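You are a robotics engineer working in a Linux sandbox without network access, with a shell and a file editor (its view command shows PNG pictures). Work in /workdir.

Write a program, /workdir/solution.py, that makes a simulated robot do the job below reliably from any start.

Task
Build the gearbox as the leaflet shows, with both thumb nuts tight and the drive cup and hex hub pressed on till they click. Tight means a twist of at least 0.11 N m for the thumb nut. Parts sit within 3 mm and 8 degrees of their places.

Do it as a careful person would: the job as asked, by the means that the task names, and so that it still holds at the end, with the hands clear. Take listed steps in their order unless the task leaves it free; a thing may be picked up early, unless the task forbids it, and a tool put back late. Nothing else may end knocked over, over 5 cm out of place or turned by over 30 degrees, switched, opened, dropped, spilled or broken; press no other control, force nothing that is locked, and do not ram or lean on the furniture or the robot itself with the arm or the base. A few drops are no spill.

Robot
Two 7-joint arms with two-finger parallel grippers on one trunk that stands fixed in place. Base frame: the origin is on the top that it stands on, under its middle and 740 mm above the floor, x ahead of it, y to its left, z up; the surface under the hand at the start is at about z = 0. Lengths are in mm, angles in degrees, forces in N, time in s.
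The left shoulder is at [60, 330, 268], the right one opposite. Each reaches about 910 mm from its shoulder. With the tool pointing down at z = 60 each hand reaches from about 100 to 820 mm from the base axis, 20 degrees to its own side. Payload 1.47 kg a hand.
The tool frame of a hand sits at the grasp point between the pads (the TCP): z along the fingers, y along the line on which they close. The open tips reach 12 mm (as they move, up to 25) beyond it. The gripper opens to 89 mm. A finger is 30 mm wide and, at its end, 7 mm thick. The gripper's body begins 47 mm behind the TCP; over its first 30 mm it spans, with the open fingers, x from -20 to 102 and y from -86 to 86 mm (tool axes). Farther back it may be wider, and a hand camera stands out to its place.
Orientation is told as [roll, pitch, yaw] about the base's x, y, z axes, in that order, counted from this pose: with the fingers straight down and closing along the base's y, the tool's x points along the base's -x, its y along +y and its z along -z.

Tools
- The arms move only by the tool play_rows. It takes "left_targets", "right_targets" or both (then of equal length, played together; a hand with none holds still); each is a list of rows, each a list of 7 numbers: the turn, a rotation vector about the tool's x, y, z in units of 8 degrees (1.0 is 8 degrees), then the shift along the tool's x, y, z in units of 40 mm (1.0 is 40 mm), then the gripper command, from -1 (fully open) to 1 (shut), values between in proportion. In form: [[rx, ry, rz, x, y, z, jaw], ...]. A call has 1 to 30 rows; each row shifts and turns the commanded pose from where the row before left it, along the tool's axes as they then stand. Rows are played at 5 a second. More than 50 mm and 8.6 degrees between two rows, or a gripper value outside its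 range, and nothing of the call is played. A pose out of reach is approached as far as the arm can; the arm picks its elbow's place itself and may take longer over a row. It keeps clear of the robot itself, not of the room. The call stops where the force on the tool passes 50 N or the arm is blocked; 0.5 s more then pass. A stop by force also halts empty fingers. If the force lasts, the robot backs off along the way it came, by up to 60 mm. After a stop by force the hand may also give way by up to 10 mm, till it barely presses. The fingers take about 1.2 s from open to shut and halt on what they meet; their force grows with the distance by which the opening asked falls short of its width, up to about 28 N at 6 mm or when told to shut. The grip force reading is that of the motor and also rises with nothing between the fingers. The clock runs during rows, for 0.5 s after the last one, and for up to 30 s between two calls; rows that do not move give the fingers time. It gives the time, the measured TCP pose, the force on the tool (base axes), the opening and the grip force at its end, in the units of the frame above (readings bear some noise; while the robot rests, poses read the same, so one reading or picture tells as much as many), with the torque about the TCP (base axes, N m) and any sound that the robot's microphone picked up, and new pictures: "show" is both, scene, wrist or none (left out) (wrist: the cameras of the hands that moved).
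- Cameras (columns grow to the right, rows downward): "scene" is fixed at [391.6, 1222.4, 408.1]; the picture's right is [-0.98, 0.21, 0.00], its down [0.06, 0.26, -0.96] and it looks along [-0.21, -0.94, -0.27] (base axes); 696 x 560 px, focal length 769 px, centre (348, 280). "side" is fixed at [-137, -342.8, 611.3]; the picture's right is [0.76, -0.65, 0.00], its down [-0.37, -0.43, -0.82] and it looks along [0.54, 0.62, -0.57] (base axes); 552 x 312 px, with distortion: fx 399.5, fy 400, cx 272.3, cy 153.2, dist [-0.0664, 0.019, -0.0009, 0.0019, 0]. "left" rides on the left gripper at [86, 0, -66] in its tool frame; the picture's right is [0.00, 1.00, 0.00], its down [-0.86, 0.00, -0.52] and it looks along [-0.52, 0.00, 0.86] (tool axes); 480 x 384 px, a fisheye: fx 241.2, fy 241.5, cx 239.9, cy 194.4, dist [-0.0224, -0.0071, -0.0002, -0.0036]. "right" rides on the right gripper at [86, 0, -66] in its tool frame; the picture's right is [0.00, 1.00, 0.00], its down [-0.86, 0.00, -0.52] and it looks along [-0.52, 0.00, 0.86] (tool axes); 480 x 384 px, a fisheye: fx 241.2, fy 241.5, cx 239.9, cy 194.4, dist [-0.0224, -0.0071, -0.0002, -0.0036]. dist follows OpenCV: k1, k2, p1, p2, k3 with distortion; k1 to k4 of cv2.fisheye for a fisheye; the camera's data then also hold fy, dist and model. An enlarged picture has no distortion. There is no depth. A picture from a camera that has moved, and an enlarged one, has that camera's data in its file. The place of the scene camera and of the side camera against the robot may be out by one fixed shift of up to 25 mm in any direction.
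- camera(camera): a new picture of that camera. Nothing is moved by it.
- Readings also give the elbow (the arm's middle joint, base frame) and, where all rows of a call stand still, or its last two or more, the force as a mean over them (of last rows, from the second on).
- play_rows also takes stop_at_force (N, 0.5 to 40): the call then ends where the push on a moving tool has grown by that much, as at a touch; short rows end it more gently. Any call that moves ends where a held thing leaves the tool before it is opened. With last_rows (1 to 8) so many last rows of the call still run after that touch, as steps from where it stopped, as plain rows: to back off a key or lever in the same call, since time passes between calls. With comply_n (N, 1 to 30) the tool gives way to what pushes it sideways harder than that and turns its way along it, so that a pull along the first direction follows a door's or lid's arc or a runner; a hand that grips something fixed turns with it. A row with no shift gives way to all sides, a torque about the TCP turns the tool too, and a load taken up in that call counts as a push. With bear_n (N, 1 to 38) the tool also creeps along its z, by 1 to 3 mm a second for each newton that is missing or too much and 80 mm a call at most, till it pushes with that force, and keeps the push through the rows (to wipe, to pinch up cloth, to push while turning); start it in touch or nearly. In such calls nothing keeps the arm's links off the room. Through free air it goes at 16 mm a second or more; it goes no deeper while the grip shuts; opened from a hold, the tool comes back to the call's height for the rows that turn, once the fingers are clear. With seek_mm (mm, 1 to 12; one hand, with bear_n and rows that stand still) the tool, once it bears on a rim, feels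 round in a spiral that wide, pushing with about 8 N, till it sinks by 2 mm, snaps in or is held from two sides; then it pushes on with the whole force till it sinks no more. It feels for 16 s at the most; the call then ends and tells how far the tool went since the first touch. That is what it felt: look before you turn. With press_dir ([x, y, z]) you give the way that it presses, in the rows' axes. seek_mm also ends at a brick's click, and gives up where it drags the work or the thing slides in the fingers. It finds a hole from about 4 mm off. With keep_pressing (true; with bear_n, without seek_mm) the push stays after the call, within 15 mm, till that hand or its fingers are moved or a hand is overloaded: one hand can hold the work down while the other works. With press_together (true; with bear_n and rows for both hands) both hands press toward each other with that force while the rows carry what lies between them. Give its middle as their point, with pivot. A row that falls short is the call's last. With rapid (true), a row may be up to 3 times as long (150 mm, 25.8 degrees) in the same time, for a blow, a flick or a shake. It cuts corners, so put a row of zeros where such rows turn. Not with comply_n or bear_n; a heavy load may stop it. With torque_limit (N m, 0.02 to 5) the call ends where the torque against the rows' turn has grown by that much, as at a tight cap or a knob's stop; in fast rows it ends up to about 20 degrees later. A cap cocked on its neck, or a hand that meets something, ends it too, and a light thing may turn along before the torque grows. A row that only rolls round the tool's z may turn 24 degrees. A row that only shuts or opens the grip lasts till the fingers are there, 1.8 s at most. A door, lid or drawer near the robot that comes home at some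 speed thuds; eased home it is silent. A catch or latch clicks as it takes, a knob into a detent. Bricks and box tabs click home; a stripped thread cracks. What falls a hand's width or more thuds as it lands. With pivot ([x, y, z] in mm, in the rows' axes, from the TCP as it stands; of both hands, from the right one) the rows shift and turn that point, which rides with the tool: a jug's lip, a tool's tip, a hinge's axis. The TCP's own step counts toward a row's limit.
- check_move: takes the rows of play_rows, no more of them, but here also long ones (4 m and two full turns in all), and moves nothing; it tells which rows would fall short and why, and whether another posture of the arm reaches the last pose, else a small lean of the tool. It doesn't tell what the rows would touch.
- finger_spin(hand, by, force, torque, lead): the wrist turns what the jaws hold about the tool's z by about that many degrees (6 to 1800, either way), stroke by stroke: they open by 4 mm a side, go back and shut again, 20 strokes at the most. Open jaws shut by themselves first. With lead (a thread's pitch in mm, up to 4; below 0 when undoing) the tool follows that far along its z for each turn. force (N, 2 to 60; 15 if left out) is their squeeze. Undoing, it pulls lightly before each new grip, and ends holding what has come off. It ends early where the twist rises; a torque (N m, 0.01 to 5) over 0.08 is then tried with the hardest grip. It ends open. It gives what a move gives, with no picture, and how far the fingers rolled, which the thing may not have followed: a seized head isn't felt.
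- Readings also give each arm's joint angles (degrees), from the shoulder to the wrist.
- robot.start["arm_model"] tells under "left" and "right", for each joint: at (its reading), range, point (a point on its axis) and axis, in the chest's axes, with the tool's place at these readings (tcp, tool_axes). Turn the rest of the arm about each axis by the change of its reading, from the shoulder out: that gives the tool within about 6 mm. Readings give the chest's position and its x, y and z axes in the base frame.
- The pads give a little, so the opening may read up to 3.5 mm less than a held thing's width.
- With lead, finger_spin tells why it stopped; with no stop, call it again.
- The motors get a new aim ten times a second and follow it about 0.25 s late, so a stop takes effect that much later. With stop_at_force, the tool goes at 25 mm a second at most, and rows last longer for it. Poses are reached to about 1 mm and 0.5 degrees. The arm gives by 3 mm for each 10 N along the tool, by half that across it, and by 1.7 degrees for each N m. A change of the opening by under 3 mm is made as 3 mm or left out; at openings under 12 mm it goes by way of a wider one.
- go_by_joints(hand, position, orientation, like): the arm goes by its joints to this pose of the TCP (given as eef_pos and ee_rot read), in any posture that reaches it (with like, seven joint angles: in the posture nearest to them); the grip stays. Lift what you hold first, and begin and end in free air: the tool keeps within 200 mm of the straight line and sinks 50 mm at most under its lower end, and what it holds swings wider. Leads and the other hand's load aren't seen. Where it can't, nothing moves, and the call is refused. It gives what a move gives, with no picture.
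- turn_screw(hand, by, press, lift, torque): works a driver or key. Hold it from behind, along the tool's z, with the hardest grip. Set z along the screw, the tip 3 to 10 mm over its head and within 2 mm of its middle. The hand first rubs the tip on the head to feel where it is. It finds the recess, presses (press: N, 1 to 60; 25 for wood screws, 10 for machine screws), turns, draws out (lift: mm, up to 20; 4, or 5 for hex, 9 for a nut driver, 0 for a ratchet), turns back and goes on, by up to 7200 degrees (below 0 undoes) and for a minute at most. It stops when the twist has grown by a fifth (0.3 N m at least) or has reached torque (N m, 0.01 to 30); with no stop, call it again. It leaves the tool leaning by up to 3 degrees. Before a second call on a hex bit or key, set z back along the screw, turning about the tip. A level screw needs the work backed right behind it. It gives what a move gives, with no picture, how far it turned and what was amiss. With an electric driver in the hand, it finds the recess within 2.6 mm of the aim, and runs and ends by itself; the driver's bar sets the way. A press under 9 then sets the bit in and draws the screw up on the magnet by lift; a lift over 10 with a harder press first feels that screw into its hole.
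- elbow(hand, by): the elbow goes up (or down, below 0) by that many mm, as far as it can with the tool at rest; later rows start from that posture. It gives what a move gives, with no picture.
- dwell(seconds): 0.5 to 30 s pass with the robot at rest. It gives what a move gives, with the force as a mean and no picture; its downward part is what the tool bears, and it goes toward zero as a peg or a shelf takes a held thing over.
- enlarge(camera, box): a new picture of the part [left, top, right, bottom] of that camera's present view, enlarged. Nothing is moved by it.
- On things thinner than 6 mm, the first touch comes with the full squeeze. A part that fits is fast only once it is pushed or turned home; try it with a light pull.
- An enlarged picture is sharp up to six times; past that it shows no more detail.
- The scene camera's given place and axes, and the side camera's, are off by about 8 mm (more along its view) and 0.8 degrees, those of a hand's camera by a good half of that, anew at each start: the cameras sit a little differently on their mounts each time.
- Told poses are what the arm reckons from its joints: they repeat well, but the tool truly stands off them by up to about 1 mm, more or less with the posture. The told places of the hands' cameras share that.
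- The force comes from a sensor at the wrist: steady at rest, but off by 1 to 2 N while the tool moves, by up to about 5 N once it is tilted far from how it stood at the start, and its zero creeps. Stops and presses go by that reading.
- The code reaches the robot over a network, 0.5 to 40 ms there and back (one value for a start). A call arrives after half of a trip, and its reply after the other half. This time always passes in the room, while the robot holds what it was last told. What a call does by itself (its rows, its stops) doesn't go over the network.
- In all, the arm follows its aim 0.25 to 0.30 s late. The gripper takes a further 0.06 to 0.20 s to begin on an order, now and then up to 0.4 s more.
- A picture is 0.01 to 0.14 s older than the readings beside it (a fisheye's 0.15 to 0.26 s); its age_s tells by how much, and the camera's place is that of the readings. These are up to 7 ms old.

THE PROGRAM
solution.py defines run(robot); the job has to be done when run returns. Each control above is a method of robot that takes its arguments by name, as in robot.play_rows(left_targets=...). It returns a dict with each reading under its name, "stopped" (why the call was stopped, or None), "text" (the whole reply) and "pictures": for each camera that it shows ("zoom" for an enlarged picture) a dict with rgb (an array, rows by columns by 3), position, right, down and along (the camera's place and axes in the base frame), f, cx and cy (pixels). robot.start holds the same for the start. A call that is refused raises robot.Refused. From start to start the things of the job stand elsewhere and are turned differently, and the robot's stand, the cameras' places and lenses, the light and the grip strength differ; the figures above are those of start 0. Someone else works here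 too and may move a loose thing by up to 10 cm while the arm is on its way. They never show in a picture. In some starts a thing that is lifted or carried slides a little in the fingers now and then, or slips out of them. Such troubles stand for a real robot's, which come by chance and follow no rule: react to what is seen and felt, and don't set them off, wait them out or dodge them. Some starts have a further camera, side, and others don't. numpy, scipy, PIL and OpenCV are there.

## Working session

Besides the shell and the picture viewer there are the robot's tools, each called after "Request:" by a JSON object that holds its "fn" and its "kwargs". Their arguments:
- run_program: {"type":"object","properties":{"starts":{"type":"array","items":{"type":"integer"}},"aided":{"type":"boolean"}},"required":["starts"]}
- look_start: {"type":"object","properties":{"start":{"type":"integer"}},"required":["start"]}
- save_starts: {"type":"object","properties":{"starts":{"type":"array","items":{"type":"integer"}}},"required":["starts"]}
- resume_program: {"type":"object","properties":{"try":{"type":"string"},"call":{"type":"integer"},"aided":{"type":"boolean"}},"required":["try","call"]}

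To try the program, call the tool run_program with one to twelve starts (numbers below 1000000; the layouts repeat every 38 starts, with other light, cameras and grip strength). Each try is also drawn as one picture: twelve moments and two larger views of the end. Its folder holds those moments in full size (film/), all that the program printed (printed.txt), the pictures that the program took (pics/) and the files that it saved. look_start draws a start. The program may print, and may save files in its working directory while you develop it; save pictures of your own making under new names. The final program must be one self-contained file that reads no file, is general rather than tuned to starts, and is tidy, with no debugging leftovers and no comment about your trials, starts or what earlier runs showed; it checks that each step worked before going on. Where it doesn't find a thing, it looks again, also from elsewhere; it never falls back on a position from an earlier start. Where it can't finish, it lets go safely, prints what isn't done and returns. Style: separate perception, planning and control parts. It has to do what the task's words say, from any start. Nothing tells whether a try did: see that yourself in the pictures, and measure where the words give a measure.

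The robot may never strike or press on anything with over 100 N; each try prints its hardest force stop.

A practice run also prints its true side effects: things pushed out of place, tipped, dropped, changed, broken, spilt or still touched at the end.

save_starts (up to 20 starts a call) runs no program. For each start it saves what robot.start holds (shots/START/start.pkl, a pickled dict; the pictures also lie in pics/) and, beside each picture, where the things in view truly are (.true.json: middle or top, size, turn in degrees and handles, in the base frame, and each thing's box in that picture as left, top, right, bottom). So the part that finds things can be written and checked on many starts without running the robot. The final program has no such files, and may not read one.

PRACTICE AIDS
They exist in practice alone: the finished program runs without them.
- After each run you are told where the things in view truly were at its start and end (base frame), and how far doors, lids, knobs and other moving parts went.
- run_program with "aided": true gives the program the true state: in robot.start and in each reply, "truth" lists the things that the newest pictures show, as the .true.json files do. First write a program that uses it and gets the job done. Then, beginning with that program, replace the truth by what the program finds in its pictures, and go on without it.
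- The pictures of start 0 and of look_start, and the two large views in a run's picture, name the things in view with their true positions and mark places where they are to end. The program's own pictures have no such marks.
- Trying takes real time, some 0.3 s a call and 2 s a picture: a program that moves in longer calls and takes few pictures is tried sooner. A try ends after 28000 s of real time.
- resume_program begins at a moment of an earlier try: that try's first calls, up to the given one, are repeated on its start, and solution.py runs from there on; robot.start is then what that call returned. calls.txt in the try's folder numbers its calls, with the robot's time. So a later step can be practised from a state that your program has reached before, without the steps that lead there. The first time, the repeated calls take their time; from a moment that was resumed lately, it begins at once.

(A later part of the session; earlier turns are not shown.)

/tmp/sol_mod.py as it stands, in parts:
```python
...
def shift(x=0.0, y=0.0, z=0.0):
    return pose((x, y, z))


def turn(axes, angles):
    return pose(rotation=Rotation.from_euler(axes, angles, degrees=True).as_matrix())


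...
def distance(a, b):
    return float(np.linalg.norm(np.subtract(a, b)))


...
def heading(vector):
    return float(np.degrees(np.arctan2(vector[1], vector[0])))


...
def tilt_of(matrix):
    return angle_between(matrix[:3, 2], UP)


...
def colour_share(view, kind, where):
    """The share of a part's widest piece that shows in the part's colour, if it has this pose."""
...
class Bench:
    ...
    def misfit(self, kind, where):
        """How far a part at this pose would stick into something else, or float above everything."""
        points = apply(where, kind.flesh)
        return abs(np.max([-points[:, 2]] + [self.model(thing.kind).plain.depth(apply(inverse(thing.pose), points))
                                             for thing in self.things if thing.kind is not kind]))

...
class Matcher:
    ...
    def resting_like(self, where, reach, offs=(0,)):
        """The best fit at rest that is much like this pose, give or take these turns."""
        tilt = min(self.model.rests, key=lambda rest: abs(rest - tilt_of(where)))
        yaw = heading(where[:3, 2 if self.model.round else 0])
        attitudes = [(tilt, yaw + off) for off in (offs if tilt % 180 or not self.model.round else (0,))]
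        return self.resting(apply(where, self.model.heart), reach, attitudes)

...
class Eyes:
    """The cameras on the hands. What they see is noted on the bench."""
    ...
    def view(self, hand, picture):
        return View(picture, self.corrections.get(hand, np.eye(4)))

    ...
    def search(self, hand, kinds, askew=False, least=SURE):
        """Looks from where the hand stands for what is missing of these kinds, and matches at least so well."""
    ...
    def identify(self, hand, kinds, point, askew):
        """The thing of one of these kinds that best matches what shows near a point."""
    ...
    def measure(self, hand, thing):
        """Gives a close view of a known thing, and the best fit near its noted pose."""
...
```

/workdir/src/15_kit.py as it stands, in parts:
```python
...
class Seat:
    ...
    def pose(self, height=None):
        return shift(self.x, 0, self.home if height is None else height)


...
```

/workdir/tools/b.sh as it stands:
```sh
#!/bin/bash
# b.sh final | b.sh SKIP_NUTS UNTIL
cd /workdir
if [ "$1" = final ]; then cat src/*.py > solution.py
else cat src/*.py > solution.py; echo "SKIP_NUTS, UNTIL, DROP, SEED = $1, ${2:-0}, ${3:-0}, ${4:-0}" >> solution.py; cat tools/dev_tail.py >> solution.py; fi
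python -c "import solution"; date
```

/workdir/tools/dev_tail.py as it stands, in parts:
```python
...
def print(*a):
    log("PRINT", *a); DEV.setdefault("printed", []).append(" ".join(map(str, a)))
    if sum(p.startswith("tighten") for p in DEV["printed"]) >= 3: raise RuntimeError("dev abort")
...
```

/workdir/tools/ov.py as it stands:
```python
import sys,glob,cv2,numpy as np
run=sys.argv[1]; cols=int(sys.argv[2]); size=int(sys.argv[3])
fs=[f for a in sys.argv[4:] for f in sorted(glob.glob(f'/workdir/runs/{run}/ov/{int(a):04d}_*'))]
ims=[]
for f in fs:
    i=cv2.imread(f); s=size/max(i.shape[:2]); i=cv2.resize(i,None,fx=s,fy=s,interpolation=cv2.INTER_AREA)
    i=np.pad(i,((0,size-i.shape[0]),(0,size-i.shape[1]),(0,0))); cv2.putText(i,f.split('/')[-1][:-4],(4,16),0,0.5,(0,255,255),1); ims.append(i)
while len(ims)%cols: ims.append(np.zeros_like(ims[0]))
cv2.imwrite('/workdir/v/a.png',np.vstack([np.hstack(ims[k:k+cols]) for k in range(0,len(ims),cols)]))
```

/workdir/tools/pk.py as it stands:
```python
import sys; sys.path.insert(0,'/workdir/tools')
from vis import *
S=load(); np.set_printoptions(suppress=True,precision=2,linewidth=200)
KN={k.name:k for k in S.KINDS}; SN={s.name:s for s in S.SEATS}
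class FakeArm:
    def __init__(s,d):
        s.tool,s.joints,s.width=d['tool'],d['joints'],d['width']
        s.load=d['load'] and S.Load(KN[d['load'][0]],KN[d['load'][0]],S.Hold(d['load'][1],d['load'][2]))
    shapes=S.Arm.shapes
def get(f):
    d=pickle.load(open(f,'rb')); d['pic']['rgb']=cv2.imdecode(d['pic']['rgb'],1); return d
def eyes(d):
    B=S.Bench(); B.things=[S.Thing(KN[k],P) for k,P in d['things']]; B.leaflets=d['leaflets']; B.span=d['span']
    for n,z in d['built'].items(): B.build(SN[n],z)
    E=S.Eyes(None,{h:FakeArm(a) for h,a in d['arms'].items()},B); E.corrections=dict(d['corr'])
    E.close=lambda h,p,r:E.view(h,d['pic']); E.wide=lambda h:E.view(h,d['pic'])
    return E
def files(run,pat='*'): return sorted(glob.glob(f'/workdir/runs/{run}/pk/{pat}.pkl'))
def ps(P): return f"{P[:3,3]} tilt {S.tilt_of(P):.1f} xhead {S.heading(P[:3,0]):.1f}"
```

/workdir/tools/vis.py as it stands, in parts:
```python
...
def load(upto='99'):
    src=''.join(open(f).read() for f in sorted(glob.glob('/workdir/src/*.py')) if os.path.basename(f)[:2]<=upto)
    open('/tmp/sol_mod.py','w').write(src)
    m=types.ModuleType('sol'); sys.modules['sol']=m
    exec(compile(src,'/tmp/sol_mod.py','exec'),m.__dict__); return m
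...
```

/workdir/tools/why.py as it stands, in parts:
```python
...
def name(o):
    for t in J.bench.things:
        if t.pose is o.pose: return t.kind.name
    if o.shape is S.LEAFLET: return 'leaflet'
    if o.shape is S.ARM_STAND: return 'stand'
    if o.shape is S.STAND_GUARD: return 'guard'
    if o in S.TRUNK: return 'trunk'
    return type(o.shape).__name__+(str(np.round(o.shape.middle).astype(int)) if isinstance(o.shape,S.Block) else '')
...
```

```bash
cd /workdir && bash tools/b.sh final && cat > /tmp/col.py <<'EOF'
import sys; sys.path.insert(0,'/workdir/tools')
from pk import *
import os,re
part=int(sys.argv[1])
runs=sorted(os.listdir('/workdir/runs'))
fs=[]
for r in runs:
    if int(r[:3])<20: continue
    for f in files(r):
        if f[-6:-4] not in('id','me'): continue
        ov=glob.glob(f.replace('/pk/','/ov/')[:-4]+'_*')
        if not ov: continue
        m=re.search(r'_(id|me)_(.*)_(-?[\d.]+)\.jpg',ov[0])
        if m and m[2] in('hex_hub','drive_cup') and float(m[3])>0.42: fs.append(f)
for f in fs[part::2]:
    d=get(f); E=eyes(d); h=d['hand']; k=KN[d['kind']]
    try:
        if f[-6:-4]=='id': t=E.identify(h,[k],d['point'],False); P,sc=t.pose,t.score
        else:
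            t=min((t for t in E.bench.things if t.kind is k),key=lambda t:S.distance(t.pose[:3,3],d['was'][:3,3])); t.pose=d['was']
            fit=E.measure(h,t)[1]; P,sc=fit.pose,fit.score
    except Exception as e: print(f,repr(e)); continue
    v=E.view(h,d['pic'])
    from dataclasses import replace
    print(f.split('runs/')[1][:-4].replace('/pk/',' '),k.name,f'{sc:.2f}',P[:3,3].round(0),f't{S.tilt_of(P):.0f} h{S.heading(P[:3,2]):.0f}', 'cup %.2f hub %.2f'%tuple(S.colour_share(v,replace(k,colour=c.colour),P) for c in (S.CUP,S.HUB)),f'misfit {E.bench.misfit(k,P):.1f}')
EOF
(python /tmp/col.py 0 > /tmp/c0.txt & python /tmp/col.py 1 > /tmp/c1.txt; wait); cat /tmp/c0.txt /tmp/c1.txt | sort -k3,3 -k1,2 | cut -c1-130
```

```text
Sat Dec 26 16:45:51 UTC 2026
020_start6 0047_id drive cup 0.63 [ 253. -244.    8.] t90 h106 cup 0.94 hub 0.32 misfit 0.1
022_start6 0047_id drive cup 0.62 [ 253. -245.    8.] t90 h105 cup 0.92 hub 0.38 misfit 0.2
022_start8 0047_id drive cup 0.64 [264. -99.   8.] t90 h-13 cup 0.93 hub 0.13 misfit 0.1
022_start8 0341_me drive cup 0.71 [265. -97.   8.] t90 h-13 cup 0.78 hub 0.26 misfit 0.1
023_start38 0047_id drive cup 0.71 [165. 346.   8.] t90 h-53 cup 0.89 hub 0.20 misfit 0.1
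023_start47 0048_id drive cup 0.56 [365. -41.   8.] t90 h-10 cup 0.94 hub 0.15 misfit 0.2
025_start39 0049_id drive cup 0.51 [441. -48.   8.] t90 h7 cup 0.92 hub 0.26 misfit 0.1
025_start39 0050_id drive cup 0.55 [440. -48.   8.] t90 h5 cup 0.93 hub 0.25 misfit 0.1
025_start41 0050_id drive cup 0.66 [  32. -132.    8.] t90 h-94 cup 0.76 hub 0.35 misfit 0.0
027_start79 0066_id drive cup 0.66 [  37. -128.    8.] t90 h-94 cup 0.92 hub 0.38 misfit 0.0
027_start80 0048_id drive cup 0.55 [ 89. -59.   8.] t90 h-130 cup 0.98 hub 0.38 misfit 0.1
027_start80 0049_id drive cup 0.57 [ 89. -59.   8.] t90 h-131 cup 0.99 hub 0.37 misfit 0.1
027_start80 0445_me drive cup 0.66 [ 91. -54.   8.] t90 h-131 cup 0.86 hub 0.45 misfit 0.2
027_start80 0458_me drive cup 0.74 [403.  73.   8.] t90 h-120 cup 0.86 hub 0.22 misfit 0.1
027_start80 0483_id drive cup 0.62 [ 411. -174.    8.] t90 h-61 cup 1.00 hub 0.15 misfit 0.2
027_start80 0490_me drive cup 0.66 [ 412. -172.    8.] t90 h-61 cup 0.80 hub 0.23 misfit 0.2
027_start80 0506_me drive cup 0.60 [400.  63.   0.] t0 h106 cup 0.90 hub 0.46 misfit 0.1
027_start80 0507_me drive cup 0.47 [400.  62.   0.] t0 h102 cup 0.89 hub 0.47 misfit 0.1
027_start80 0521_me drive cup 0.65 [340.  21.   0.] t0 h52 cup 0.88 hub 0.41 misfit 0.0
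027_start80 0535_me drive cup 0.68 [340.  21.   0.] t0 h56 cup 0.87 hub 0.41 misfit 0.1
033_start126 0050_id drive cup 0.70 [  96. -421.    8.] t90 h17 cup 0.79 hub 0.27 misfit 0.0
033_start126 0386_me drive cup 0.63 [  99. -418.    8.] t90 h17 cup 0.83 hub 0.40 misfit 0.1
033_start126 0389_me drive cup 0.71 [  99. -419.    8.] t90 h17 cup 0.92 hub 0.36 misfit 0.1
033_start126 0392_me drive cup 0.70 [  98. -418.    8.] t90 h16 cup 0.82 hub 0.38 misfit 0.1
033_start126 0395_me drive cup 0.70 [  99. -418.    8.] t89 h17 cup 0.91 hub 0.36 misfit 0.2
033_start126 0398_me drive cup 0.69 [  99. -418.    8.] t90 h17 cup 0.83 hub 0.39 misfit 0.1
033_start126 0401_me drive cup 0.73 [  99. -419.    8.] t89 h17 cup 0.92 hub 0.38 misfit 0.2
033_start126 0404_me drive cup 0.69 [  99. -418.    8.] t90 h16 cup 0.81 hub 0.39 misfit 0.1
033_start126 0407_me drive cup 0.71 [  99. -418.    8.] t89 h17 cup 0.91 hub 0.38 misfit 0.2
033_start126 0410_me drive cup 0.69 [  99. -418.    8.] t90 h16 cup 0.82 hub 0.39 misfit 0.0
033_start126 0413_me drive cup 0.67 [  99. -418.    8.] t90 h16 cup 0.93 hub 0.37 misfit 0.1
033_start126 0416_me drive cup 0.70 [  99. -418.    8.] t90 h17 cup 0.83 hub 0.39 misfit 0.0
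033_start126 0419_me drive cup 0.68 [  99. -418.    8.] t90 h17 cup 0.90 hub 0.39 misfit 0.1
033_start126 0422_me drive cup 0.69 [  99. -418.    8.] t90 h17 cup 0.82 hub 0.39 misfit 0.0
033_start126 0425_me drive cup 0.70 [  99. -419.    8.] t89 h17 cup 0.90 hub 0.39 misfit 0.2
033_start146 0048_id drive cup 0.59 [387.  55.   8.] t90 h167 cup 0.97 hub 0.14 misfit 0.2
034_start164 0049_id drive cup 0.72 [  95. -423.    8.] t90 h18 cup 0.82 hub 0.37 misfit 0.0
034_start164 0434_me drive cup 0.52 [  98. -419.    8.] t90 h18 cup 0.71 hub 0.61 misfit 0.0
034_start164 0451_me drive cup 0.63 [433. -98.   8.] t90 h179 cup 0.93 hub 0.43 misfit 0.1
034_start184 0046_id drive cup 0.52 [383.  56.   8.] t90 h167 cup 0.97 hub 0.09 misfit 0.0
034_start184 0065_id drive cup 0.60 [386.  57.   8.] t90 h167 cup 1.00 hub 0.06 misfit 0.0
034_start184 0468_me drive cup 0.69 [388.  55.   8.] t90 h167 cup 0.87 hub 0.35 misfit 0.1
034_start184 0482_me drive cup 0.67 [240.  20.   0.] t0 h153 cup 0.91 hub 0.42 misfit 0.1
034_start184 0483_me drive cup 0.58 [240.  20.   0.] t0 h127 cup 0.91 hub 0.41 misfit 0.1
038_start117 0050_id drive cup 0.64 [  36. -127.    8.] t90 h-95 cup 0.98 hub 0.34 misfit 0.1
038_start117 0382_me drive cup 0.61 [  34. -126.    8.] t90 h-93 cup 0.96 hub 0.09 misfit 0.2
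038_start117 0395_me drive cup 0.66 [340.  -7.   8.] t88 h-88 cup 0.94 hub 0.21 misfit 0.0
038_start117 0398_me drive cup 0.56 [339.  -7.   8.] t90 h-88 cup 0.91 hub 0.44 misfit 0.2
038_start117 0401_me drive cup 0.67 [339.  -7.   8.] t89 h-89 cup 0.93 hub 0.19 misfit 0.0
038_start117 0404_me drive cup 0.64 [339.  -7.   8.] t89 h-89 cup 0.90 hub 0.40 misfit 0.0
038_start117 0407_me drive cup 0.58 [339.  -7.   8.] t90 h-88 cup 0.95 hub 0.19 misfit 0.2
038_start117 0410_me drive cup 0.58 [339.  -7.   8.] t90 h-89 cup 0.89 hub 0.41 misfit 0.4
038_start117 0413_me drive cup 0.69 [340.  -7.   8.] t90 h-89 cup 0.93 hub 0.18 misfit 0.0
038_start117 0416_me drive cup 0.65 [339.  -7.   8.] t89 h-89 cup 0.91 hub 0.41 misfit 0.0
038_start117 0419_me drive cup 0.59 [340.  -7.   8.] t90 h-88 cup 0.95 hub 0.20 misfit 0.2
038_start140 0038_id drive cup 0.48 [ 406. -368.    8.] t90 h-46 cup 0.98 hub 0.13 misfit 0.1
038_start140 0055_id drive cup 0.52 [ 406. -369.    8.] t90 h-45 cup 0.98 hub 0.18 misfit 0.1
038_start140 0339_me drive cup 0.71 [ 408. -369.    8.] t90 h-46 cup 0.78 hub 0.24 misfit 0.2
039_start118 0047_id drive cup 0.66 [ 88. -53.   8.] t89 h-131 cup 1.00 hub 0.33 misfit 0.1
039_start127 0038_id drive cup 0.57 [392. 233.   8.] t90 h-174 cup 1.00 hub 0.03 misfit 0.1
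039_start127 0366_me drive cup 0.65 [391. 233.   8.] t90 h-174 cup 0.97 hub 0.13 misfit 0.2
039_start135 0037_id drive cup 0.67 [ 232. -164.    8.] t90 h108 cup 0.86 hub 0.12 misfit 0.2
039_start135 0347_me drive cup 0.69 [ 232. -163.    8.] t90 h108 cup 0.78 hub 0.63 misfit 0.1
039_start141 0048_id drive cup 0.62 [ 393. -116.    8.] t90 h-117 cup 0.93 hub 0.22 misfit 0.1
040_start156 0050_id drive cup 0.63 [ 89. -54.   8.] t90 h-132 cup 0.98 hub 0.33 misfit 0.0
040_start156 0396_me drive cup 0.68 [ 90. -55.   8.] t90 h-132 cup 0.93 hub 0.40 misfit 0.0
040_start156 0409_me drive cup 0.70 [290. 128.   8.] t90 h-29 cup 0.77 hub 0.26 misfit 0.2
040_start156 0423_me drive cup 0.72 [159. -21.   0.] t0 h-108 cup 0.93 hub 0.36 misfit 0.0
040_start156 0424_me drive cup 0.61 [159. -21.   0.] t0 h-92 cup 0.93 hub 0.36 misfit 0.1
040_start156 0437_id drive cup 0.63 [355. -67.  26.] t180 h-159 cup 0.81 hub 0.73 misfit 0.1
040_start156 0441_me drive cup 0.79 [354. -67.  26.] t180 h111 cup 0.63 hub 0.92 misfit 0.0
040_start156 0461_me drive cup 0.76 [171. -14.   8.] t90 h-150 cup 0.97 hub 0.10 misfit 0.1
040_start156 0474_me drive cup 0.70 [307. 131.   8.] t90 h-120 cup 1.00 hub 0.11 misfit 0.2
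040_start179 0048_id drive cup 0.58 [ 391. -115.    8.] t90 h-117 cup 0.92 hub 0.40 misfit 0.1
040_start179 0336_me drive cup 0.71 [ 390. -117.    8.] t90 h-117 cup 0.96 hub 0.47 misfit 0.2
040_start179 0355_me drive cup 0.72 [472. -34.   8.] t90 h-150 cup 0.62 hub 0.49 misfit 0.1
041_start200 0047_id drive cup 0.63 [ 130. -150.    8.] t90 h130 cup 0.96 hub 0.22 misfit 0.1
041_start200 0420_me drive cup 0.69 [ 131. -155.    8.] t90 h130 cup 0.90 hub 0.17 misfit 0.1
041_start200 0433_me drive cup 0.69 [391.   8.   8.] t90 h-150 cup 0.96 hub 0.24 misfit 0.2
041_start206 0036_id drive cup 0.65 [149. 412.   8.] t90 h-145 cup 0.90 hub 0.42 misfit 0.1
041_start206 0423_me drive cup 0.62 [150. 412.   8.] t90 h-145 cup 0.93 hub 0.41 misfit 0.1
041_start206 0437_me drive cup 0.71 [407. 190.   8.] t90 h-119 cup 0.72 hub 0.44 misfit 0.1
042_start208 0036_id drive cup 0.69 [275. 263.   8.] t90 h-177 cup 0.97 hub 0.09 misfit 0.2
042_start208 0419_me drive cup 0.63 [276. 261.   8.] t90 h-177 cup 0.98 hub 0.09 misfit 0.1
042_start208 0432_me drive cup 0.62 [372. 205.   8.] t90 h-150 cup 0.96 hub 0.24 misfit 0.1
042_start222 0047_id drive cup 0.62 [389.  54.   8.] t90 h167 cup 0.99 hub 0.09 misfit 0.0
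042_start222 0598_me drive cup 0.68 [387.  56.   8.] t90 h167 cup 0.83 hub 0.39 misfit 0.0
043_start245 0037_id drive cup 0.72 [ 312. -541.    8.] t90 h-3 cup 0.91 hub 0.18 misfit 0.2
043_start250 0040_id drive cup 0.58 [342. 106.   8.] t90 h-173 cup 1.00 hub 0.06 misfit 0.1
043_start250 0614_me drive cup 0.72 [343. 107.   8.] t90 h-172 cup 0.55 hub 0.51 misfit 0.1
043_start251 0035_id drive cup 0.61 [467. -13.   8.] t90 h33 cup 0.90 hub 0.43 misfit 0.1
043_start251 0355_me drive cup 0.73 [467. -11.   8.] t90 h32 cup 0.90 hub 0.43 misfit 0.1
043_start251 0369_me drive cup 0.72 [372. -88.   8.] t91 h149 cup 0.87 hub 0.07 misfit 0.0
043_start265 0049_id drive cup 0.61 [254.   2.   8.] t90 h-8 cup 0.92 hub 0.14 misfit 0.1
043_start265 0465_me drive cup 0.62 [254.   2.   8.] t90 h-9 cup 0.91 hub 0.12 misfit 1.6
043_start265 0476_id drive cup 0.78 [375.  32.  70.] t176 h-121 cup 0.00 hub 0.00 misfit 2.0
020_start6 0050_id hex hub 0.67 [ 132. -204.    8.] t88 h84 cup 0.00 hub 1.00 misfit 0.2
022_start6 0051_id hex hub 0.65 [ 132. -204.    8.] t88 h84 cup 0.00 hub 1.00 misfit 0.0
022_start8 0050_id hex hub 0.33 [332. 160.   8.] t88 h40 cup 0.00 hub 1.00 misfit 1.5
022_start8 0437_id hex hub 0.16 [391. 391.   8.] t88 h157 cup 0.00 hub 0.00 misfit 0.2
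023_start38 0070_id hex hub 0.44 [462. 380.  24.] t180 h175 cup 0.00 hub 1.00 misfit 1.5
023_start47 0053_id hex hub 0.66 [362. -80.   8.] t88 h-75 cup 0.00 hub 0.68 misfit 0.1
025_start39 0072_id hex hub 0.66 [392.  16.   8.] t88 h-38 cup 0.00 hub 0.59 misfit 0.2
025_start41 0053_id hex hub 0.68 [ 303. -156.    8.] t88 h114 cup 0.00 hub 1.00 misfit 0.1
027_start79 0052_id hex hub 0.66 [ 303. -156.    8.] t88 h115 cup 0.00 hub 1.00 misfit 0.0
027_start80 0566_id hex hub 0.61 [370.  33.   8.] t88 h-95 cup 0.00 hub 0.57 misfit 0.4
027_start80 0570_me hex hub 0.68 [370.  34.   8.] t88 h-94 cup 0.00 hub 0.66 misfit 0.4
027_start80 0586_me hex hub 0.75 [414.  61.   8.] t87 h179 cup 0.00 hub 0.51 misfit 0.2
033_start126 0056_id hex hub 0.19 [300. 540.   8.] t88 h-157 cup 0.00 hub 0.00 misfit 0.1
034_start164 0071_id hex hub 0.60 [ 283. -519.    8.] t88 h115 cup 0.00 hub 0.99 misfit 0.1
034_start164 0483_me hex hub 0.67 [ 284. -520.    8.] t88 h116 cup 0.00 hub 0.60 misfit 0.0
034_start164 0496_me hex hub 0.78 [441. -45.   8.] t88 h-91 cup 0.00 hub 0.63 misfit 0.3
034_start164 0522_id hex hub 0.22 [361.  15.  69.] t180 h-176 cup 0.52 hub 0.54 misfit 2.5
034_start164 0523_id hex hub 0.68 [482.  11.   8.] t88 h138 cup 0.00 hub 0.83 misfit 0.1
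034_start164 0527_me hex hub 0.63 [482.  11.   8.] t87 h137 cup 0.00 hub 0.52 misfit 0.3
034_start164 0574_id hex hub 0.18 [428. -13.  69.] t180 h99 cup 0.44 hub 0.39 misfit 3.0
034_start164 0575_id hex hub 0.50 [390.  21.  51.] t88 h-73 cup 0.00 hub 0.89 misfit 1.2
034_start164 0576_id hex hub 0.53 [389.  21.  51.] t88 h-74 cup 0.00 hub 0.79 misfit 1.1
034_start164 0581_me hex hub 0.24 [431. -15.  67.] t180 h-87 cup 0.46 hub 0.33 misfit 2.6
034_start164 0591_id hex hub 0.15 [ 401. -142.   24.] t180 h3 cup 0.00 hub 1.00 misfit 0.0
034_start164 0601_me hex hub 0.25 [ 394. -151.    8.] t88 h14 cup 0.00 hub 0.93 misfit 0.2
034_start164 0612_me hex hub 0.36 [ 398. -153.   11.] t78 h19 cup 0.00 hub 0.73 misfit 3.0
034_start164 0636_id hex hub 0.64 [315. 231.   8.] t88 h-6 cup 0.00 hub 1.00 misfit 0.0
034_start164 0645_me hex hub 0.83 [314. 229.   8.] t90 h-5 cup 0.00 hub 0.95 misfit 0.0
034_start164 0676_id hex hub 0.68 [ 481. -140.   51.] t85 h167 cup 0.00 hub 0.62 misfit 1.2
034_start164 0680_me hex hub 0.83 [ 483. -140.   48.] t84 h168 cup 0.00 hub 0.80 misfit 1.1
034_start184 0066_id hex hub 0.75 [439. -47.   8.] t88 h21 cup 0.00 hub 0.61 misfit 0.3
034_start184 0517_me hex hub 0.63 [438. -50.   8.] t88 h20 cup 0.00 hub 0.77 misfit 0.3
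034_start184 0530_me hex hub 0.69 [393. -12.   8.] t88 h59 cup 0.00 hub 0.53 misfit 0.3
038_start117 0053_id hex hub 0.70 [ 304. -154.    8.] t88 h114 cup 0.00 hub 1.00 misfit 0.1
038_start117 0450_me hex hub 0.77 [ 304. -153.    8.] t86 h115 cup 0.00 hub 0.84 misfit 0.0
038_start140 0044_id hex hub 0.71 [  79. -433.    8.] t88 h85 cup 0.00 hub 0.94 misfit 0.3
038_start140 0371_me hex hub 0.63 [  82. -432.    8.] t88 h86 cup 0.00 hub 0.84 misfit 0.2
038_start140 0377_me hex hub 0.62 [  81. -432.    8.] t88 h86 cup 0.00 hub 0.84 misfit 0.1
038_start140 0384_me hex hub 0.60 [  80. -432.    8.] t88 h89 cup 0.00 hub 0.50 misfit 0.3
038_start140 0401_id hex hub 0.67 [  59. -434.    8.] t88 h88 cup 0.00 hub 0.50 misfit 0.4
038_start140 0405_me hex hub 0.65 [  61. -435.    8.] t88 h86 cup 0.00 hub 0.82 misfit 0.3
038_start140 0422_me hex hub 0.79 [433. -72.   8.] t88 h-150 cup 0.00 hub 0.80 misfit 0.4
039_start118 0077_id hex hub 0.63 [370.  33.   8.] t88 h-93 cup 0.00 hub 0.24 misfit 0.0
039_start127 0043_id hex hub 0.69 [134. 174.   8.] t88 h-154 cup 0.00 hub 0.71 misfit 0.3
039_start127 0402_me hex hub 0.85 [132. 175.   8.] t88 h-153 cup 0.00 hub 0.88 misfit 0.2
039_start127 0418_me hex hub 0.72 [438.  74.   8.] t88 h-179 cup 0.00 hub 0.44 misfit 0.3
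039_start135 0042_id hex hub 0.58 [ 349. -184.    8.] t88 h137 cup 0.00 hub 0.61 misfit 0.2
039_start135 0377_me hex hub 0.75 [ 349. -182.    8.] t88 h136 cup 0.00 hub 0.54 misfit 0.3
039_start135 0386_id hex hub 0.74 [317. -64.   8.] t88 h-48 cup 0.00 hub 0.91 misfit 0.1
039_start135 0390_me hex hub 0.75 [317. -64.   8.] t88 h-48 cup 0.00 hub 0.86 misfit 0.1
039_start141 0054_id hex hub 0.65 [ 161. -359.    8.] t88 h-105 cup 0.00 hub 0.92 misfit 0.2
040_start156 0072_id hex hub 0.63 [371.  32.   8.] t88 h-93 cup 0.00 hub 0.73 misfit 0.1
040_start156 0508_me hex hub 0.69 [370.  33.   8.] t88 h-94 cup 0.00 hub 0.73 misfit 0.3
040_start156 0531_me hex hub 0.72 [408.  72.   8.] t88 h-120 cup 0.00 hub 0.50 misfit 0.2
040_start156 0550_id hex hub 0.63 [ 354. -143.    8.] t88 h-0 cup 0.00 hub 0.45 misfit 0.0
040_start156 0554_me hex hub 0.81 [ 355. -143.    8.] t88 h-0 cup 0.00 hub 0.73 misfit 0.3
040_start156 0567_me hex hub 0.77 [400.  44.   8.] t89 h89 cup 0.00 hub 0.92 misfit 0.0
040_start156 0588_me hex hub 0.69 [401.  59.   1.] t2 h111 cup 0.00 hub 0.96 misfit 0.6
040_start156 0589_me hex hub 0.73 [401.  58.   1.] t3 h98 cup 0.00 hub 0.95 misfit 0.3
040_start179 0053_id hex hub 0.60 [ 162. -359.    8.] t88 h-107 cup 0.00 hub 0.98 misfit 0.4
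040_start179 0389_me hex hub 0.78 [ 158. -360.    8.] t88 h-104 cup 0.00 hub 0.93 misfit 0.5
040_start179 0401_me hex hub 0.82 [455. -25.   8.] t88 h-92 cup 0.00 hub 0.35 misfit 0.4
041_start200 0050_id hex hub 0.65 [ 249. -222.    8.] t88 h-109 cup 0.00 hub 0.89 misfit 0.2
041_start200 0470_me hex hub 0.68 [ 250. -227.    8.] t88 h-110 cup 0.00 hub 0.62 misfit 0.2
041_start200 0483_me hex hub 0.69 [393.   7.   8.] t90 h-150 cup 0.00 hub 0.60 misfit 0.0
041_start206 0042_id hex hub 0.62 [416.  36.   8.] t88 h-158 cup 0.00 hub 0.78 misfit 0.0
041_start206 0469_me hex hub 0.63 [417.  36.   8.] t88 h-157 cup 0.00 hub 0.54 misfit 0.1
041_start206 0488_me hex hub 0.74 [394.  67.   8.] t88 h60 cup 0.00 hub 0.83 misfit 0.2
042_start208 0041_id hex hub 0.65 [185. 269.   8.] t88 h9 cup 0.00 hub 0.60 misfit 0.1
042_start208 0465_me hex hub 0.71 [186. 267.   9.] t90 h7 cup 0.00 hub 0.50 misfit 0.0
042_start222 0066_id hex hub 0.72 [439. -50.   8.] t88 h20 cup 0.00 hub 0.54 misfit 0.3
042_start222 0646_me hex hub 0.73 [442. -50.   8.] t88 h21 cup 0.00 hub 0.71 misfit 0.3
042_start222 0661_me hex hub 0.80 [394. -13.   8.] t88 h59 cup 0.00 hub 0.57 misfit 0.2
043_start245 0055_id hex hub 0.49 [ 193. -244.    0.] t0 h-139 cup 0.00 hub 0.60 misfit 0.1
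043_start245 0056_id hex hub 0.61 [ 507. -492.    8.] t88 h-145 cup 0.00 hub 0.43 misfit 0.1
043_start250 0046_id hex hub 0.56 [451.  44.   8.] t88 h-44 cup 0.00 hub 0.77 misfit 0.1
043_start250 0065_id hex hub 0.74 [452.  41.   8.] t88 h-42 cup 0.00 hub 0.98 misfit 0.1
043_start250 0657_me hex hub 0.67 [453.  46.   8.] t88 h-40 cup 0.00 hub 0.77 misfit 0.3
043_start250 0671_me hex hub 0.72 [421.  54.   8.] t88 h-91 cup 0.00 hub 0.51 misfit 0.2
043_start251 0038_id hex hub 0.75 [306. 123.   8.] t88 h35 cup 0.00 hub 1.00 misfit 0.2
043_start251 0404_me hex hub 0.76 [306. 125.   8.] t90 h34 cup 0.00 hub 0.97 misfit 0.0
043_start265 0058_id hex hub 0.52 [407.  16.   8.] t88 h-55 cup 0.00 hub 0.65 misfit 0.3
043_start265 0090_id hex hub 0.52 [406.  16.   8.] t88 h-57 cup 0.00 hub 0.53 misfit 0.4
043_start265 0091_id hex hub 0.57 [253.   2.   8.] t88 h-12 cup 0.96 hub 0.31 misfit 3.3
```

```bash
cd /workdir && cat > /tmp/flip.py <<'EOF'
import sys; sys.path.insert(0,'/workdir/tools')
from pk import *
import os,re
part=int(sys.argv[1])
runs=sorted(os.listdir('/workdir/runs'))
fs=[]
for r in runs:
    if int(r[:3])<25 or r.startswith('033_start126') : continue
    for f in files(r):
        if f[-6:-4] not in('id','me'): continue
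        ov=glob.glob(f.replace('/pk/','/ov/')[:-4]+'_*')
        if not ov: continue
        m=re.search(r'_(id|me)_(.*)_(-?[\d.]+)\.jpg',ov[0])
        if m and m[2] in('hex_hub','drive_cup','thumb_nut') and float(m[3])>0.42: fs.append(f)
M=[]; _m=S.Eyes.matcher
def mm(s,*a): M.append(_m(s,*a)); return M[-1]
S.Eyes.matcher=mm
for f in fs[part::2]:
    d=get(f); E=eyes(d); h=d['hand']; k=KN[d['kind']]
    try:
        if f[-6:-4]=='id': t=E.identify(h,[k],d['point'],False); P,sc=t.pose,t.score
        else:
            t=min((t for t in E.bench.things if t.kind is k),key=lambda t:S.distance(t.pose[:3,3],d['was'][:3,3])); t.pose=d['was']
            fit=E.measure(h,t)[1]; P,sc=fit.pose,fit.score
    except Exception as e: print(f,repr(e)); continue
    if sc<0.4: continue
    L=k.shape.hull[:,2].max()
    r=M[-1].resting_like(P@S.shift(z=L)@S.turn('x',180),5,(0,-5,5))
    print(f.split('runs/')[1][:-4].replace('/pk/',' '),k.name.split()[1],f'{sc:.2f} {r.score:.2f} d {sc-r.score:.2f}',f't{S.tilt_of(P):.0f}')
EOF
(python /tmp/flip.py 0 > /tmp/c0.txt & python /tmp/flip.py 1 > /tmp/c1.txt; wait); for k in cup hub nut; do cat /tmp/c0.txt /tmp/c1.txt | grep " $k " | wc -l; cat /tmp/c0.txt /tmp/c1.txt | grep " $k " | sort -k7,7g | head -14; done
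```

```text
Still running in the background as job /tmp/bash_jobs.1000/f00a96232575 (pid 13567).
```

```bash
cat /tmp/bash_jobs.1000/f00a96232575/stdout
```

```text
37
025_start39 0049_id cup 0.51 0.46 d 0.05 t90
034_start164 0434_me cup 0.52 0.45 d 0.07 t90
040_start156 0050_id cup 0.63 0.55 d 0.08 t90
034_start184 0046_id cup 0.52 0.44 d 0.09 t90
042_start208 0432_me cup 0.62 0.53 d 0.09 t90
043_start251 0035_id cup 0.61 0.51 d 0.10 t90
027_start80 0049_id cup 0.57 0.46 d 0.11 t90
038_start117 0050_id cup 0.64 0.53 d 0.11 t90
042_start222 0047_id cup 0.62 0.51 d 0.11 t90
033_start146 0048_id cup 0.59 0.47 d 0.12 t90
038_start117 0398_me cup 0.56 0.45 d 0.12 t90
040_start156 0396_me cup 0.68 0.56 d 0.12 t90
043_start250 0040_id cup 0.58 0.46 d 0.12 t90
038_start117 0382_me cup 0.61 0.48 d 0.13 t90
36
043_start265 0090_id hub 0.52 0.47 d 0.05 t88
034_start164 0575_id hub 0.50 0.42 d 0.08 t88
038_start140 0377_me hub 0.62 0.41 d 0.21 t88
041_start206 0042_id hub 0.62 0.39 d 0.23 t88
040_start179 0053_id hub 0.60 0.37 d 0.24 t88
041_start206 0488_me hub 0.74 0.49 d 0.26 t88
034_start184 0066_id hub 0.75 0.48 d 0.27 t88
041_start200 0050_id hub 0.65 0.38 d 0.27 t88
043_start250 0065_id hub 0.74 0.47 d 0.27 t88
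043_start250 0657_me hub 0.67 0.39 d 0.27 t88
027_start80 0570_me hub 0.68 0.40 d 0.28 t88
034_start164 0527_me hub 0.63 0.34 d 0.28 t87
039_start127 0043_id hub 0.69 0.39 d 0.30 t88
038_start117 0450_me hub 0.77 0.46 d 0.31 t86
64
043_start265 0284_id nut 0.60 0.51 d 0.10 t180
043_start265 0095_id nut 0.58 0.43 d 0.15 t0
043_start265 0356_me nut 0.43 0.25 d 0.18 t95
041_start200 0048_id nut 0.67 0.40 d 0.27 t0
039_start118 0048_id nut 0.68 0.40 d 0.28 t0
038_start117 0217_me nut 0.65 0.36 d 0.29 t0
034_start184 0048_id nut 0.64 0.34 d 0.30 t0
042_start208 0037_id nut 0.69 0.39 d 0.30 t0
043_start250 0042_id nut 0.73 0.43 d 0.30 t0
043_start265 0297_me nut 0.65 0.35 d 0.30 t0
033_start146 0323_me nut 0.70 0.39 d 0.31 t0
025_start39 0051_id nut 0.73 0.41 d 0.32 t0
033_start146 0299_me nut 0.74 0.42 d 0.32 t0
033_start146 0311_me nut 0.69 0.37 d 0.32 t0
```

```bash
cd /workdir && ls shots | tr '\n' ' '; python - <<'EOF'
import json,glob
for f in glob.glob('/workdir/shots/37/pics/*.true.json')+glob.glob('/workdir/shots/37/*.true.json'):
    d=json.load(open(f))
    for t in (d if isinstance(d,list) else d.get('things',d)):
        if 'hub' in json.dumps(t) or 'cup' in json.dumps(t): print(f.split('/')[-1],json.dumps(t)[:400])
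EOF
python tools/ov.py 043_start265 2 450 58 90; ls runs/043_start265 | head -20
```

```text
0 1 10 11 12 13 14 15 16 17 18 19 2 20 21 22 23 24 25 26 27 28 29 3 30 31 32 33 34 35 36 37 4 5 6 7 8 9 000_side.true.json {"name": "drive cup", "centre": [266.0, 0.0, 8.0], "size": [16.0, 16.0, 26.0], "yaw": -9.0, "tilt": 90, "foot_top_z": [0.0, 16.0], "box": [264, 122, 271, 133]}
000_side.true.json {"name": "hex hub", "centre": [408.0, 12.0, 8.0], "size": [20.0, 17.0, 24.0], "yaw": -145.0, "tilt": 88, "foot_top_z": [0.0, 17.0], "box": [259, 77, 270, 85]}
000_scene.true.json {"name": "drive cup", "centre": [266.0, 0.0, 8.0], "size": [16.0, 16.0, 26.0], "yaw": -9.0, "tilt": 90, "foot_top_z": [0.0, 16.0], "box": [324, 347, 350, 365]}
000_scene.true.json {"name": "hex hub", "centre": [408.0, 12.0, 8.0], "size": [20.0, 17.0, 24.0], "yaw": -145.0, "tilt": 88, "foot_top_z": [0.0, 17.0], "box": [213, 388, 241, 409]}
000_right.true.json {"name": "drive cup", "centre": [266.0, 0.0, 8.0], "size": [16.0, 16.0, 26.0], "yaw": -9.0, "tilt": 90, "foot_top_z": [0.0, 16.0], "box": [304, 45, 322, 66]}
000_right.true.json {"name": "hex hub", "centre": [408.0, 12.0, 8.0], "size": [20.0, 17.0, 24.0], "yaw": -145.0, "tilt": 88, "foot_top_z": [0.0, 17.0], "box": [304, 135, 323, 152]}
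000_left.true.json {"name": "drive cup", "centre": [266.0, 0.0, 8.0], "size": [16.0, 16.0, 26.0], "yaw": -9.0, "tilt": 90, "foot_top_z": [0.0, 16.0], "box": [84, 19, 108, 46]}
000_left.true.json {"name": "hex hub", "centre": [408.0, 12.0, 8.0], "size": [20.0, 17.0, 24.0], "yaw": -145.0, "tilt": 88, "foot_top_z": [0.0, 17.0], "box": [102, 117, 121, 138]}
calls.txt
film
film.png
log.txt
ov
pics
pk
printed.txt
solution.py
```

View /workdir/v/a.png

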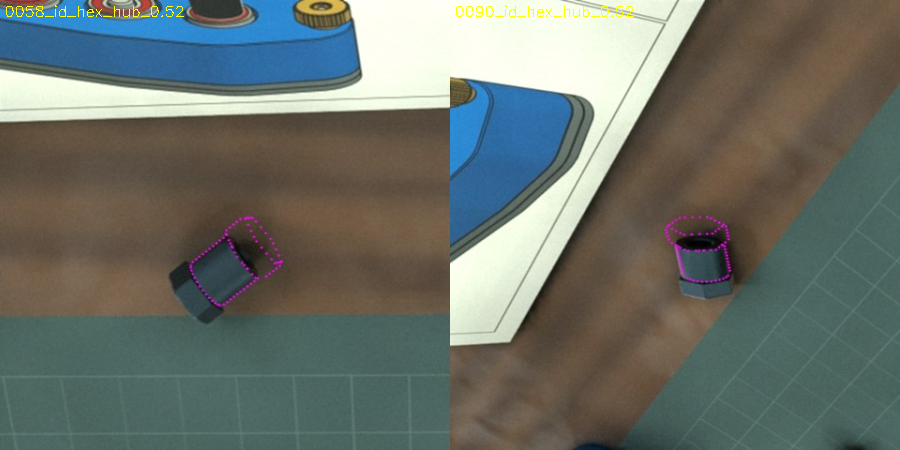

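```bash
cd /workdir && grep -n "PRINT\|REFUSED\|STEP tighten" runs/043_start245/log.txt | cut -c1-420 | head -20; grep "PRINT" runs/043_start250/log.txt | cut -c1-150
```

```text
175:[ 172   412s] PRINT fit the output gear: the fingers shut to 0.0 mm on the output gear
183:[ 181   436s] PRINT fit the output gear: the output gear is not where it was
266:[ 274   755s] STEP tighten the IN thumb nut
314:[ 321   925s] STEP tighten the OUT thumb nut
318:[ 326   938s] REFUSED go_by_joints {'hand': 'left', 'position': [341.7107178934205, -346.37175185524893, 259.5192552901966], 'orientation': [-0.11911269913119008, 49.723836713449316, 157.80836125842308], 'like': [76.00859460723416, 33.673831998364754, 0.0, 80.06413955157073, -56.31827004165848, 47.856943997005445, 86.7289799279597]} it found no way there; nothing moved
319:[ 326   938s] PRINT tighten the OUT thumb nut: a move of the left arm was refused: it found no way there; nothing moved
322:[ 329   945s] REFUSED go_by_joints {'hand': 'left', 'position': [357.09095357409075, -383.296653350135, 149.51925529019664], 'orientation': [-0.11911269913119008, 49.723836713449316, 157.80836125842308], 'like': [74.98541862790131, 50.03808853213244, 0.0, 69.83829231065282, -61.423338455865775, 43.896014931340325, 93.39166111410333]} it found no way there; nothing moved
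323:[ 329   945s] PRINT tighten the OUT thumb nut: a move of the left arm was refused: it found no way there; nothing moved
334:[ 341  1002s] PRINT tighten the OUT thumb nut: the base left the fingers
[  74   177s] PRINT bring the base within both hands' reach: the base left the fingers
[ 147   334s] PRINT fit the middle bearing in the base: the middle bearing in the base does not stand in its place
[ 174   436s] PRINT the middle bearing in the base did not go in
[ 200   522s] PRINT the middle bearing in the base did not go in
[ 228   616s] PRINT the middle bearing in the base did not go in
[ 256   698s] PRINT the middle bearing in the base did not go in
[ 295   835s] PRINT the middle bearing in the base did not go in
[ 317   900s] PRINT the middle bearing in the base did not go in
[ 320   906s] PRINT fit the middle bearing in the base: the bearing left the fingers
[ 341   966s] PRINT fit the middle bearing in the base: the bearing left the fingers
[ 367  1049s] PRINT the middle bearing in the base did not go in
[ 706  2080s] PRINT The gearbox is built.
```

```bash
cd /workdir && cat tools/mock.py | head -150
```

```text
"""Offline check of the planner: a kinematic robot and all-knowing eyes."""
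import sys,time; sys.path.insert(0,'/workdir/tools')
from vis import *; from lay import *
S=load(); np.set_printoptions(suppress=True,precision=1,linewidth=200)
N={'gearbox base':S.BASE,'gearbox cover':S.COVER,'input gear':S.INPUT,'cluster gear':S.CLUSTER,'output gear':S.OUTPUT,'thumb nut':S.NUT,'drive cup':S.CUP,'hex hub':S.HUB,'skate bearing':S.BEARING,'bearing rack':S.BEARING_RACK,'gear rack':S.GEAR_RACK}
def truth(s):
    T=layout(s); out=[]; L=[]
    for t in T:
        k=N.get(t['name'])
        if t['name']=='leaflet': L.append(S.shift(t['centre'][0]-96,t['centre'][1])@S.turn('xz',(90,t['yaw']+90)))
        if not k: continue
        yaw=t['yaw']
        if 5<t['tilt']<60: yaw=np.random.uniform(0,360)
        tilt=min(k.rests,key=lambda r:abs(r-t['tilt']))
        P=k.resting(tilt,yaw,(0,0,t['foot_top_z'][0])); m=S.apply(P,k.shape.middle)
        out.append(S.Thing(k,S.shift(*(np.array(t['centre'][:2])-m[:2]))@P))
    B=[t for t in out if t.kind is S.BEARING]
    if not any(t.kind is S.BEARING_RACK for t in out) and len(B)==6:
        y=[t['yaw'] for t in T if t['name']=='skate bearing'][0]; out.append(S.Thing(S.BEARING_RACK,S.shift(*np.mean([b.pose[:2,3] for b in B],0))@S.turn('z',y)))
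    if not L:
        ys=[t.pose[1,3] for t in out]; y=(min(ys)+max(ys))/2; x=max(525,0)
        for dy in (0,60,-60,130,-130):
            P=S.shift(x,y+dy)@S.turn('xz',(90,0))
            if min(S.Obstacle(S.LEAFLET,P).gap(S.apply(t.pose,t.kind.shape.hull),999).min() for t in out)>15: break
        L=[P]
    return out,L
class Robot:
    class Refused(Exception): pass
    def __init__(s,n):
        s.start=start(n); s.K={h:S.Kinematics(s.start['arm_model'][h],np.array(s.start['chest position'])) for h in S.HANDS}
        s.q={h:np.array(s.start[h+'_joint angles']) for h in S.HANDS}; s.T={h:S.tool_pose(s.start[h+'_eef_pos'],s.start[h+'_ee_rot']) for h in S.HANDS}
        s.w={h:88.8 for h in S.HANDS}; s.want={h:0 for h in S.HANDS}; s.n=0; s.tw=0; s.swings=0
    def reply(s):
        r={'stopped':None,'text':'heard: snap'}; s.n+=1
        for h in S.HANDS: r.update({h+'_eef_pos':s.T[h][:3,3].copy(),h+'_ee_rot':S.orientation_of(s.T[h]),h+'_joint angles':s.q[h].copy(),h+'_grip_width':s.w[h],h+'_ft_torque':[0,0,0],h+'_force':[0,0,0]})
        return r
    def camera(s,camera): return s.start
    def dwell(s,seconds): return s.reply()
    def go_by_joints(s,hand,position,orientation,like):
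        s.T[hand]=S.tool_pose(position,orientation); s.q[hand]=np.array(like); s.swings+=1; return s.reply()
    def play_rows(s,left_targets=None,right_targets=None,**k):
        h='left' if left_targets else 'right'
        for r in left_targets or right_targets:
            assert np.linalg.norm(r[3:6])*40<=50 and (np.linalg.norm(r[:3])*8<=8.6 or abs(r[2])*8<=24 and abs(r[0])+abs(r[1])<1e-6),r
            s.T[h]=s.T[h]@S.nudge(np.r_[np.array(r[3:6])*40,np.array(r[:3])*8]); s.w[h]=max((1-r[6])*44.4,s.want[h] if r[6]==1 else 0)
        q,ok=s.K[h].solve(s.T[h][None],s.q[h][None]); s.q[h]=q[0]
        if not ok[0]: print('   !! rows end out of range',h,q[0])
        return s.reply()
def make(n,things=None,verbose=False):
    R=Robot(n); J=S.Job(R); W,L=truth(n); log=[]
    if things: things(W)
    E=J.eyes; B=J.bench
    def search(hand,kinds,askew=False,least=0):
        for t in list(W):
            if t.kind in kinds and B.missing(t.kind): B.things.append(t); W.remove(t)
    E.search=search; E.find_leaflets=lambda h:B.leaflets.__setitem__(slice(None),L)
    E.check=E.check_rack=lambda h,t:None; E.sight_base=lambda h:1; E.calibrate=lambda h,s:E.corrections.__setitem__(h,np.eye(4))
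    E.check_load=lambda h:J.arms[h].tool@S.inverse(J.arms[h].load.hold.tool)
    E.seated_height=lambda h,seat:{S.NUT:43,S.CUP:44.6,S.HUB:44.6}.get(seat.kind,seat.home)
    c=J.close_on
    def close_on(stop,width,what):
        R.want[stop.hand]=width; log.append(f"{what.split()[-1][:4]}:{stop.hand[0]}{S.leans_of(stop.at.tool[None])[0]:.0f}"); c(stop,width,what); R.want[stop.hand]=0; R.w[stop.hand]=width; R.want[stop.hand]=width
    J.close_on=close_on
    lo=J.lower
    def lower(arm,seat,stop,a): log[-1]+=f">{S.leans_of(stop.at.tool[None])[0]:.0f}"; return lo(arm,seat,stop,a)
    J.lower=lower
    sd=J.set_down
    def set_down(arm,goals=S.NO_POSES): sd(arm,goals); log[-1]+=f">REST{S.tilt_of(B.things[-1].pose):.0f}"
    J.set_down=set_down
    def run_down(stop,arc): log.append(f'arc{arc:.0f}'); J.arms[stop.hand].move(stop.at.tool)
    J.run_down=run_down; J.steps=[(n,(lambda s=s:s() or True) if n.startswith('press') else s) for n,s in J.steps]
    return R,J,W,log
if __name__=='__main__':
    for n in map(int,sys.argv[1:] or range(38)):
        np.random.seed(n); R,J,W,log=make(n); t=time.time()
        miss=[k.name for k in S.KINDS if sum(w.kind is k for w in W)<k.count and k.sections]
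        if miss: print(n,'truth lacks',miss); continue
        J.run(); print(n,f'{time.time()-t:.0f}s calls {R.n} swings {R.swings}',' '.join(l for l in log if not l.endswith('0>0') or len(l.split(':')[1])>4),flush=True)
```

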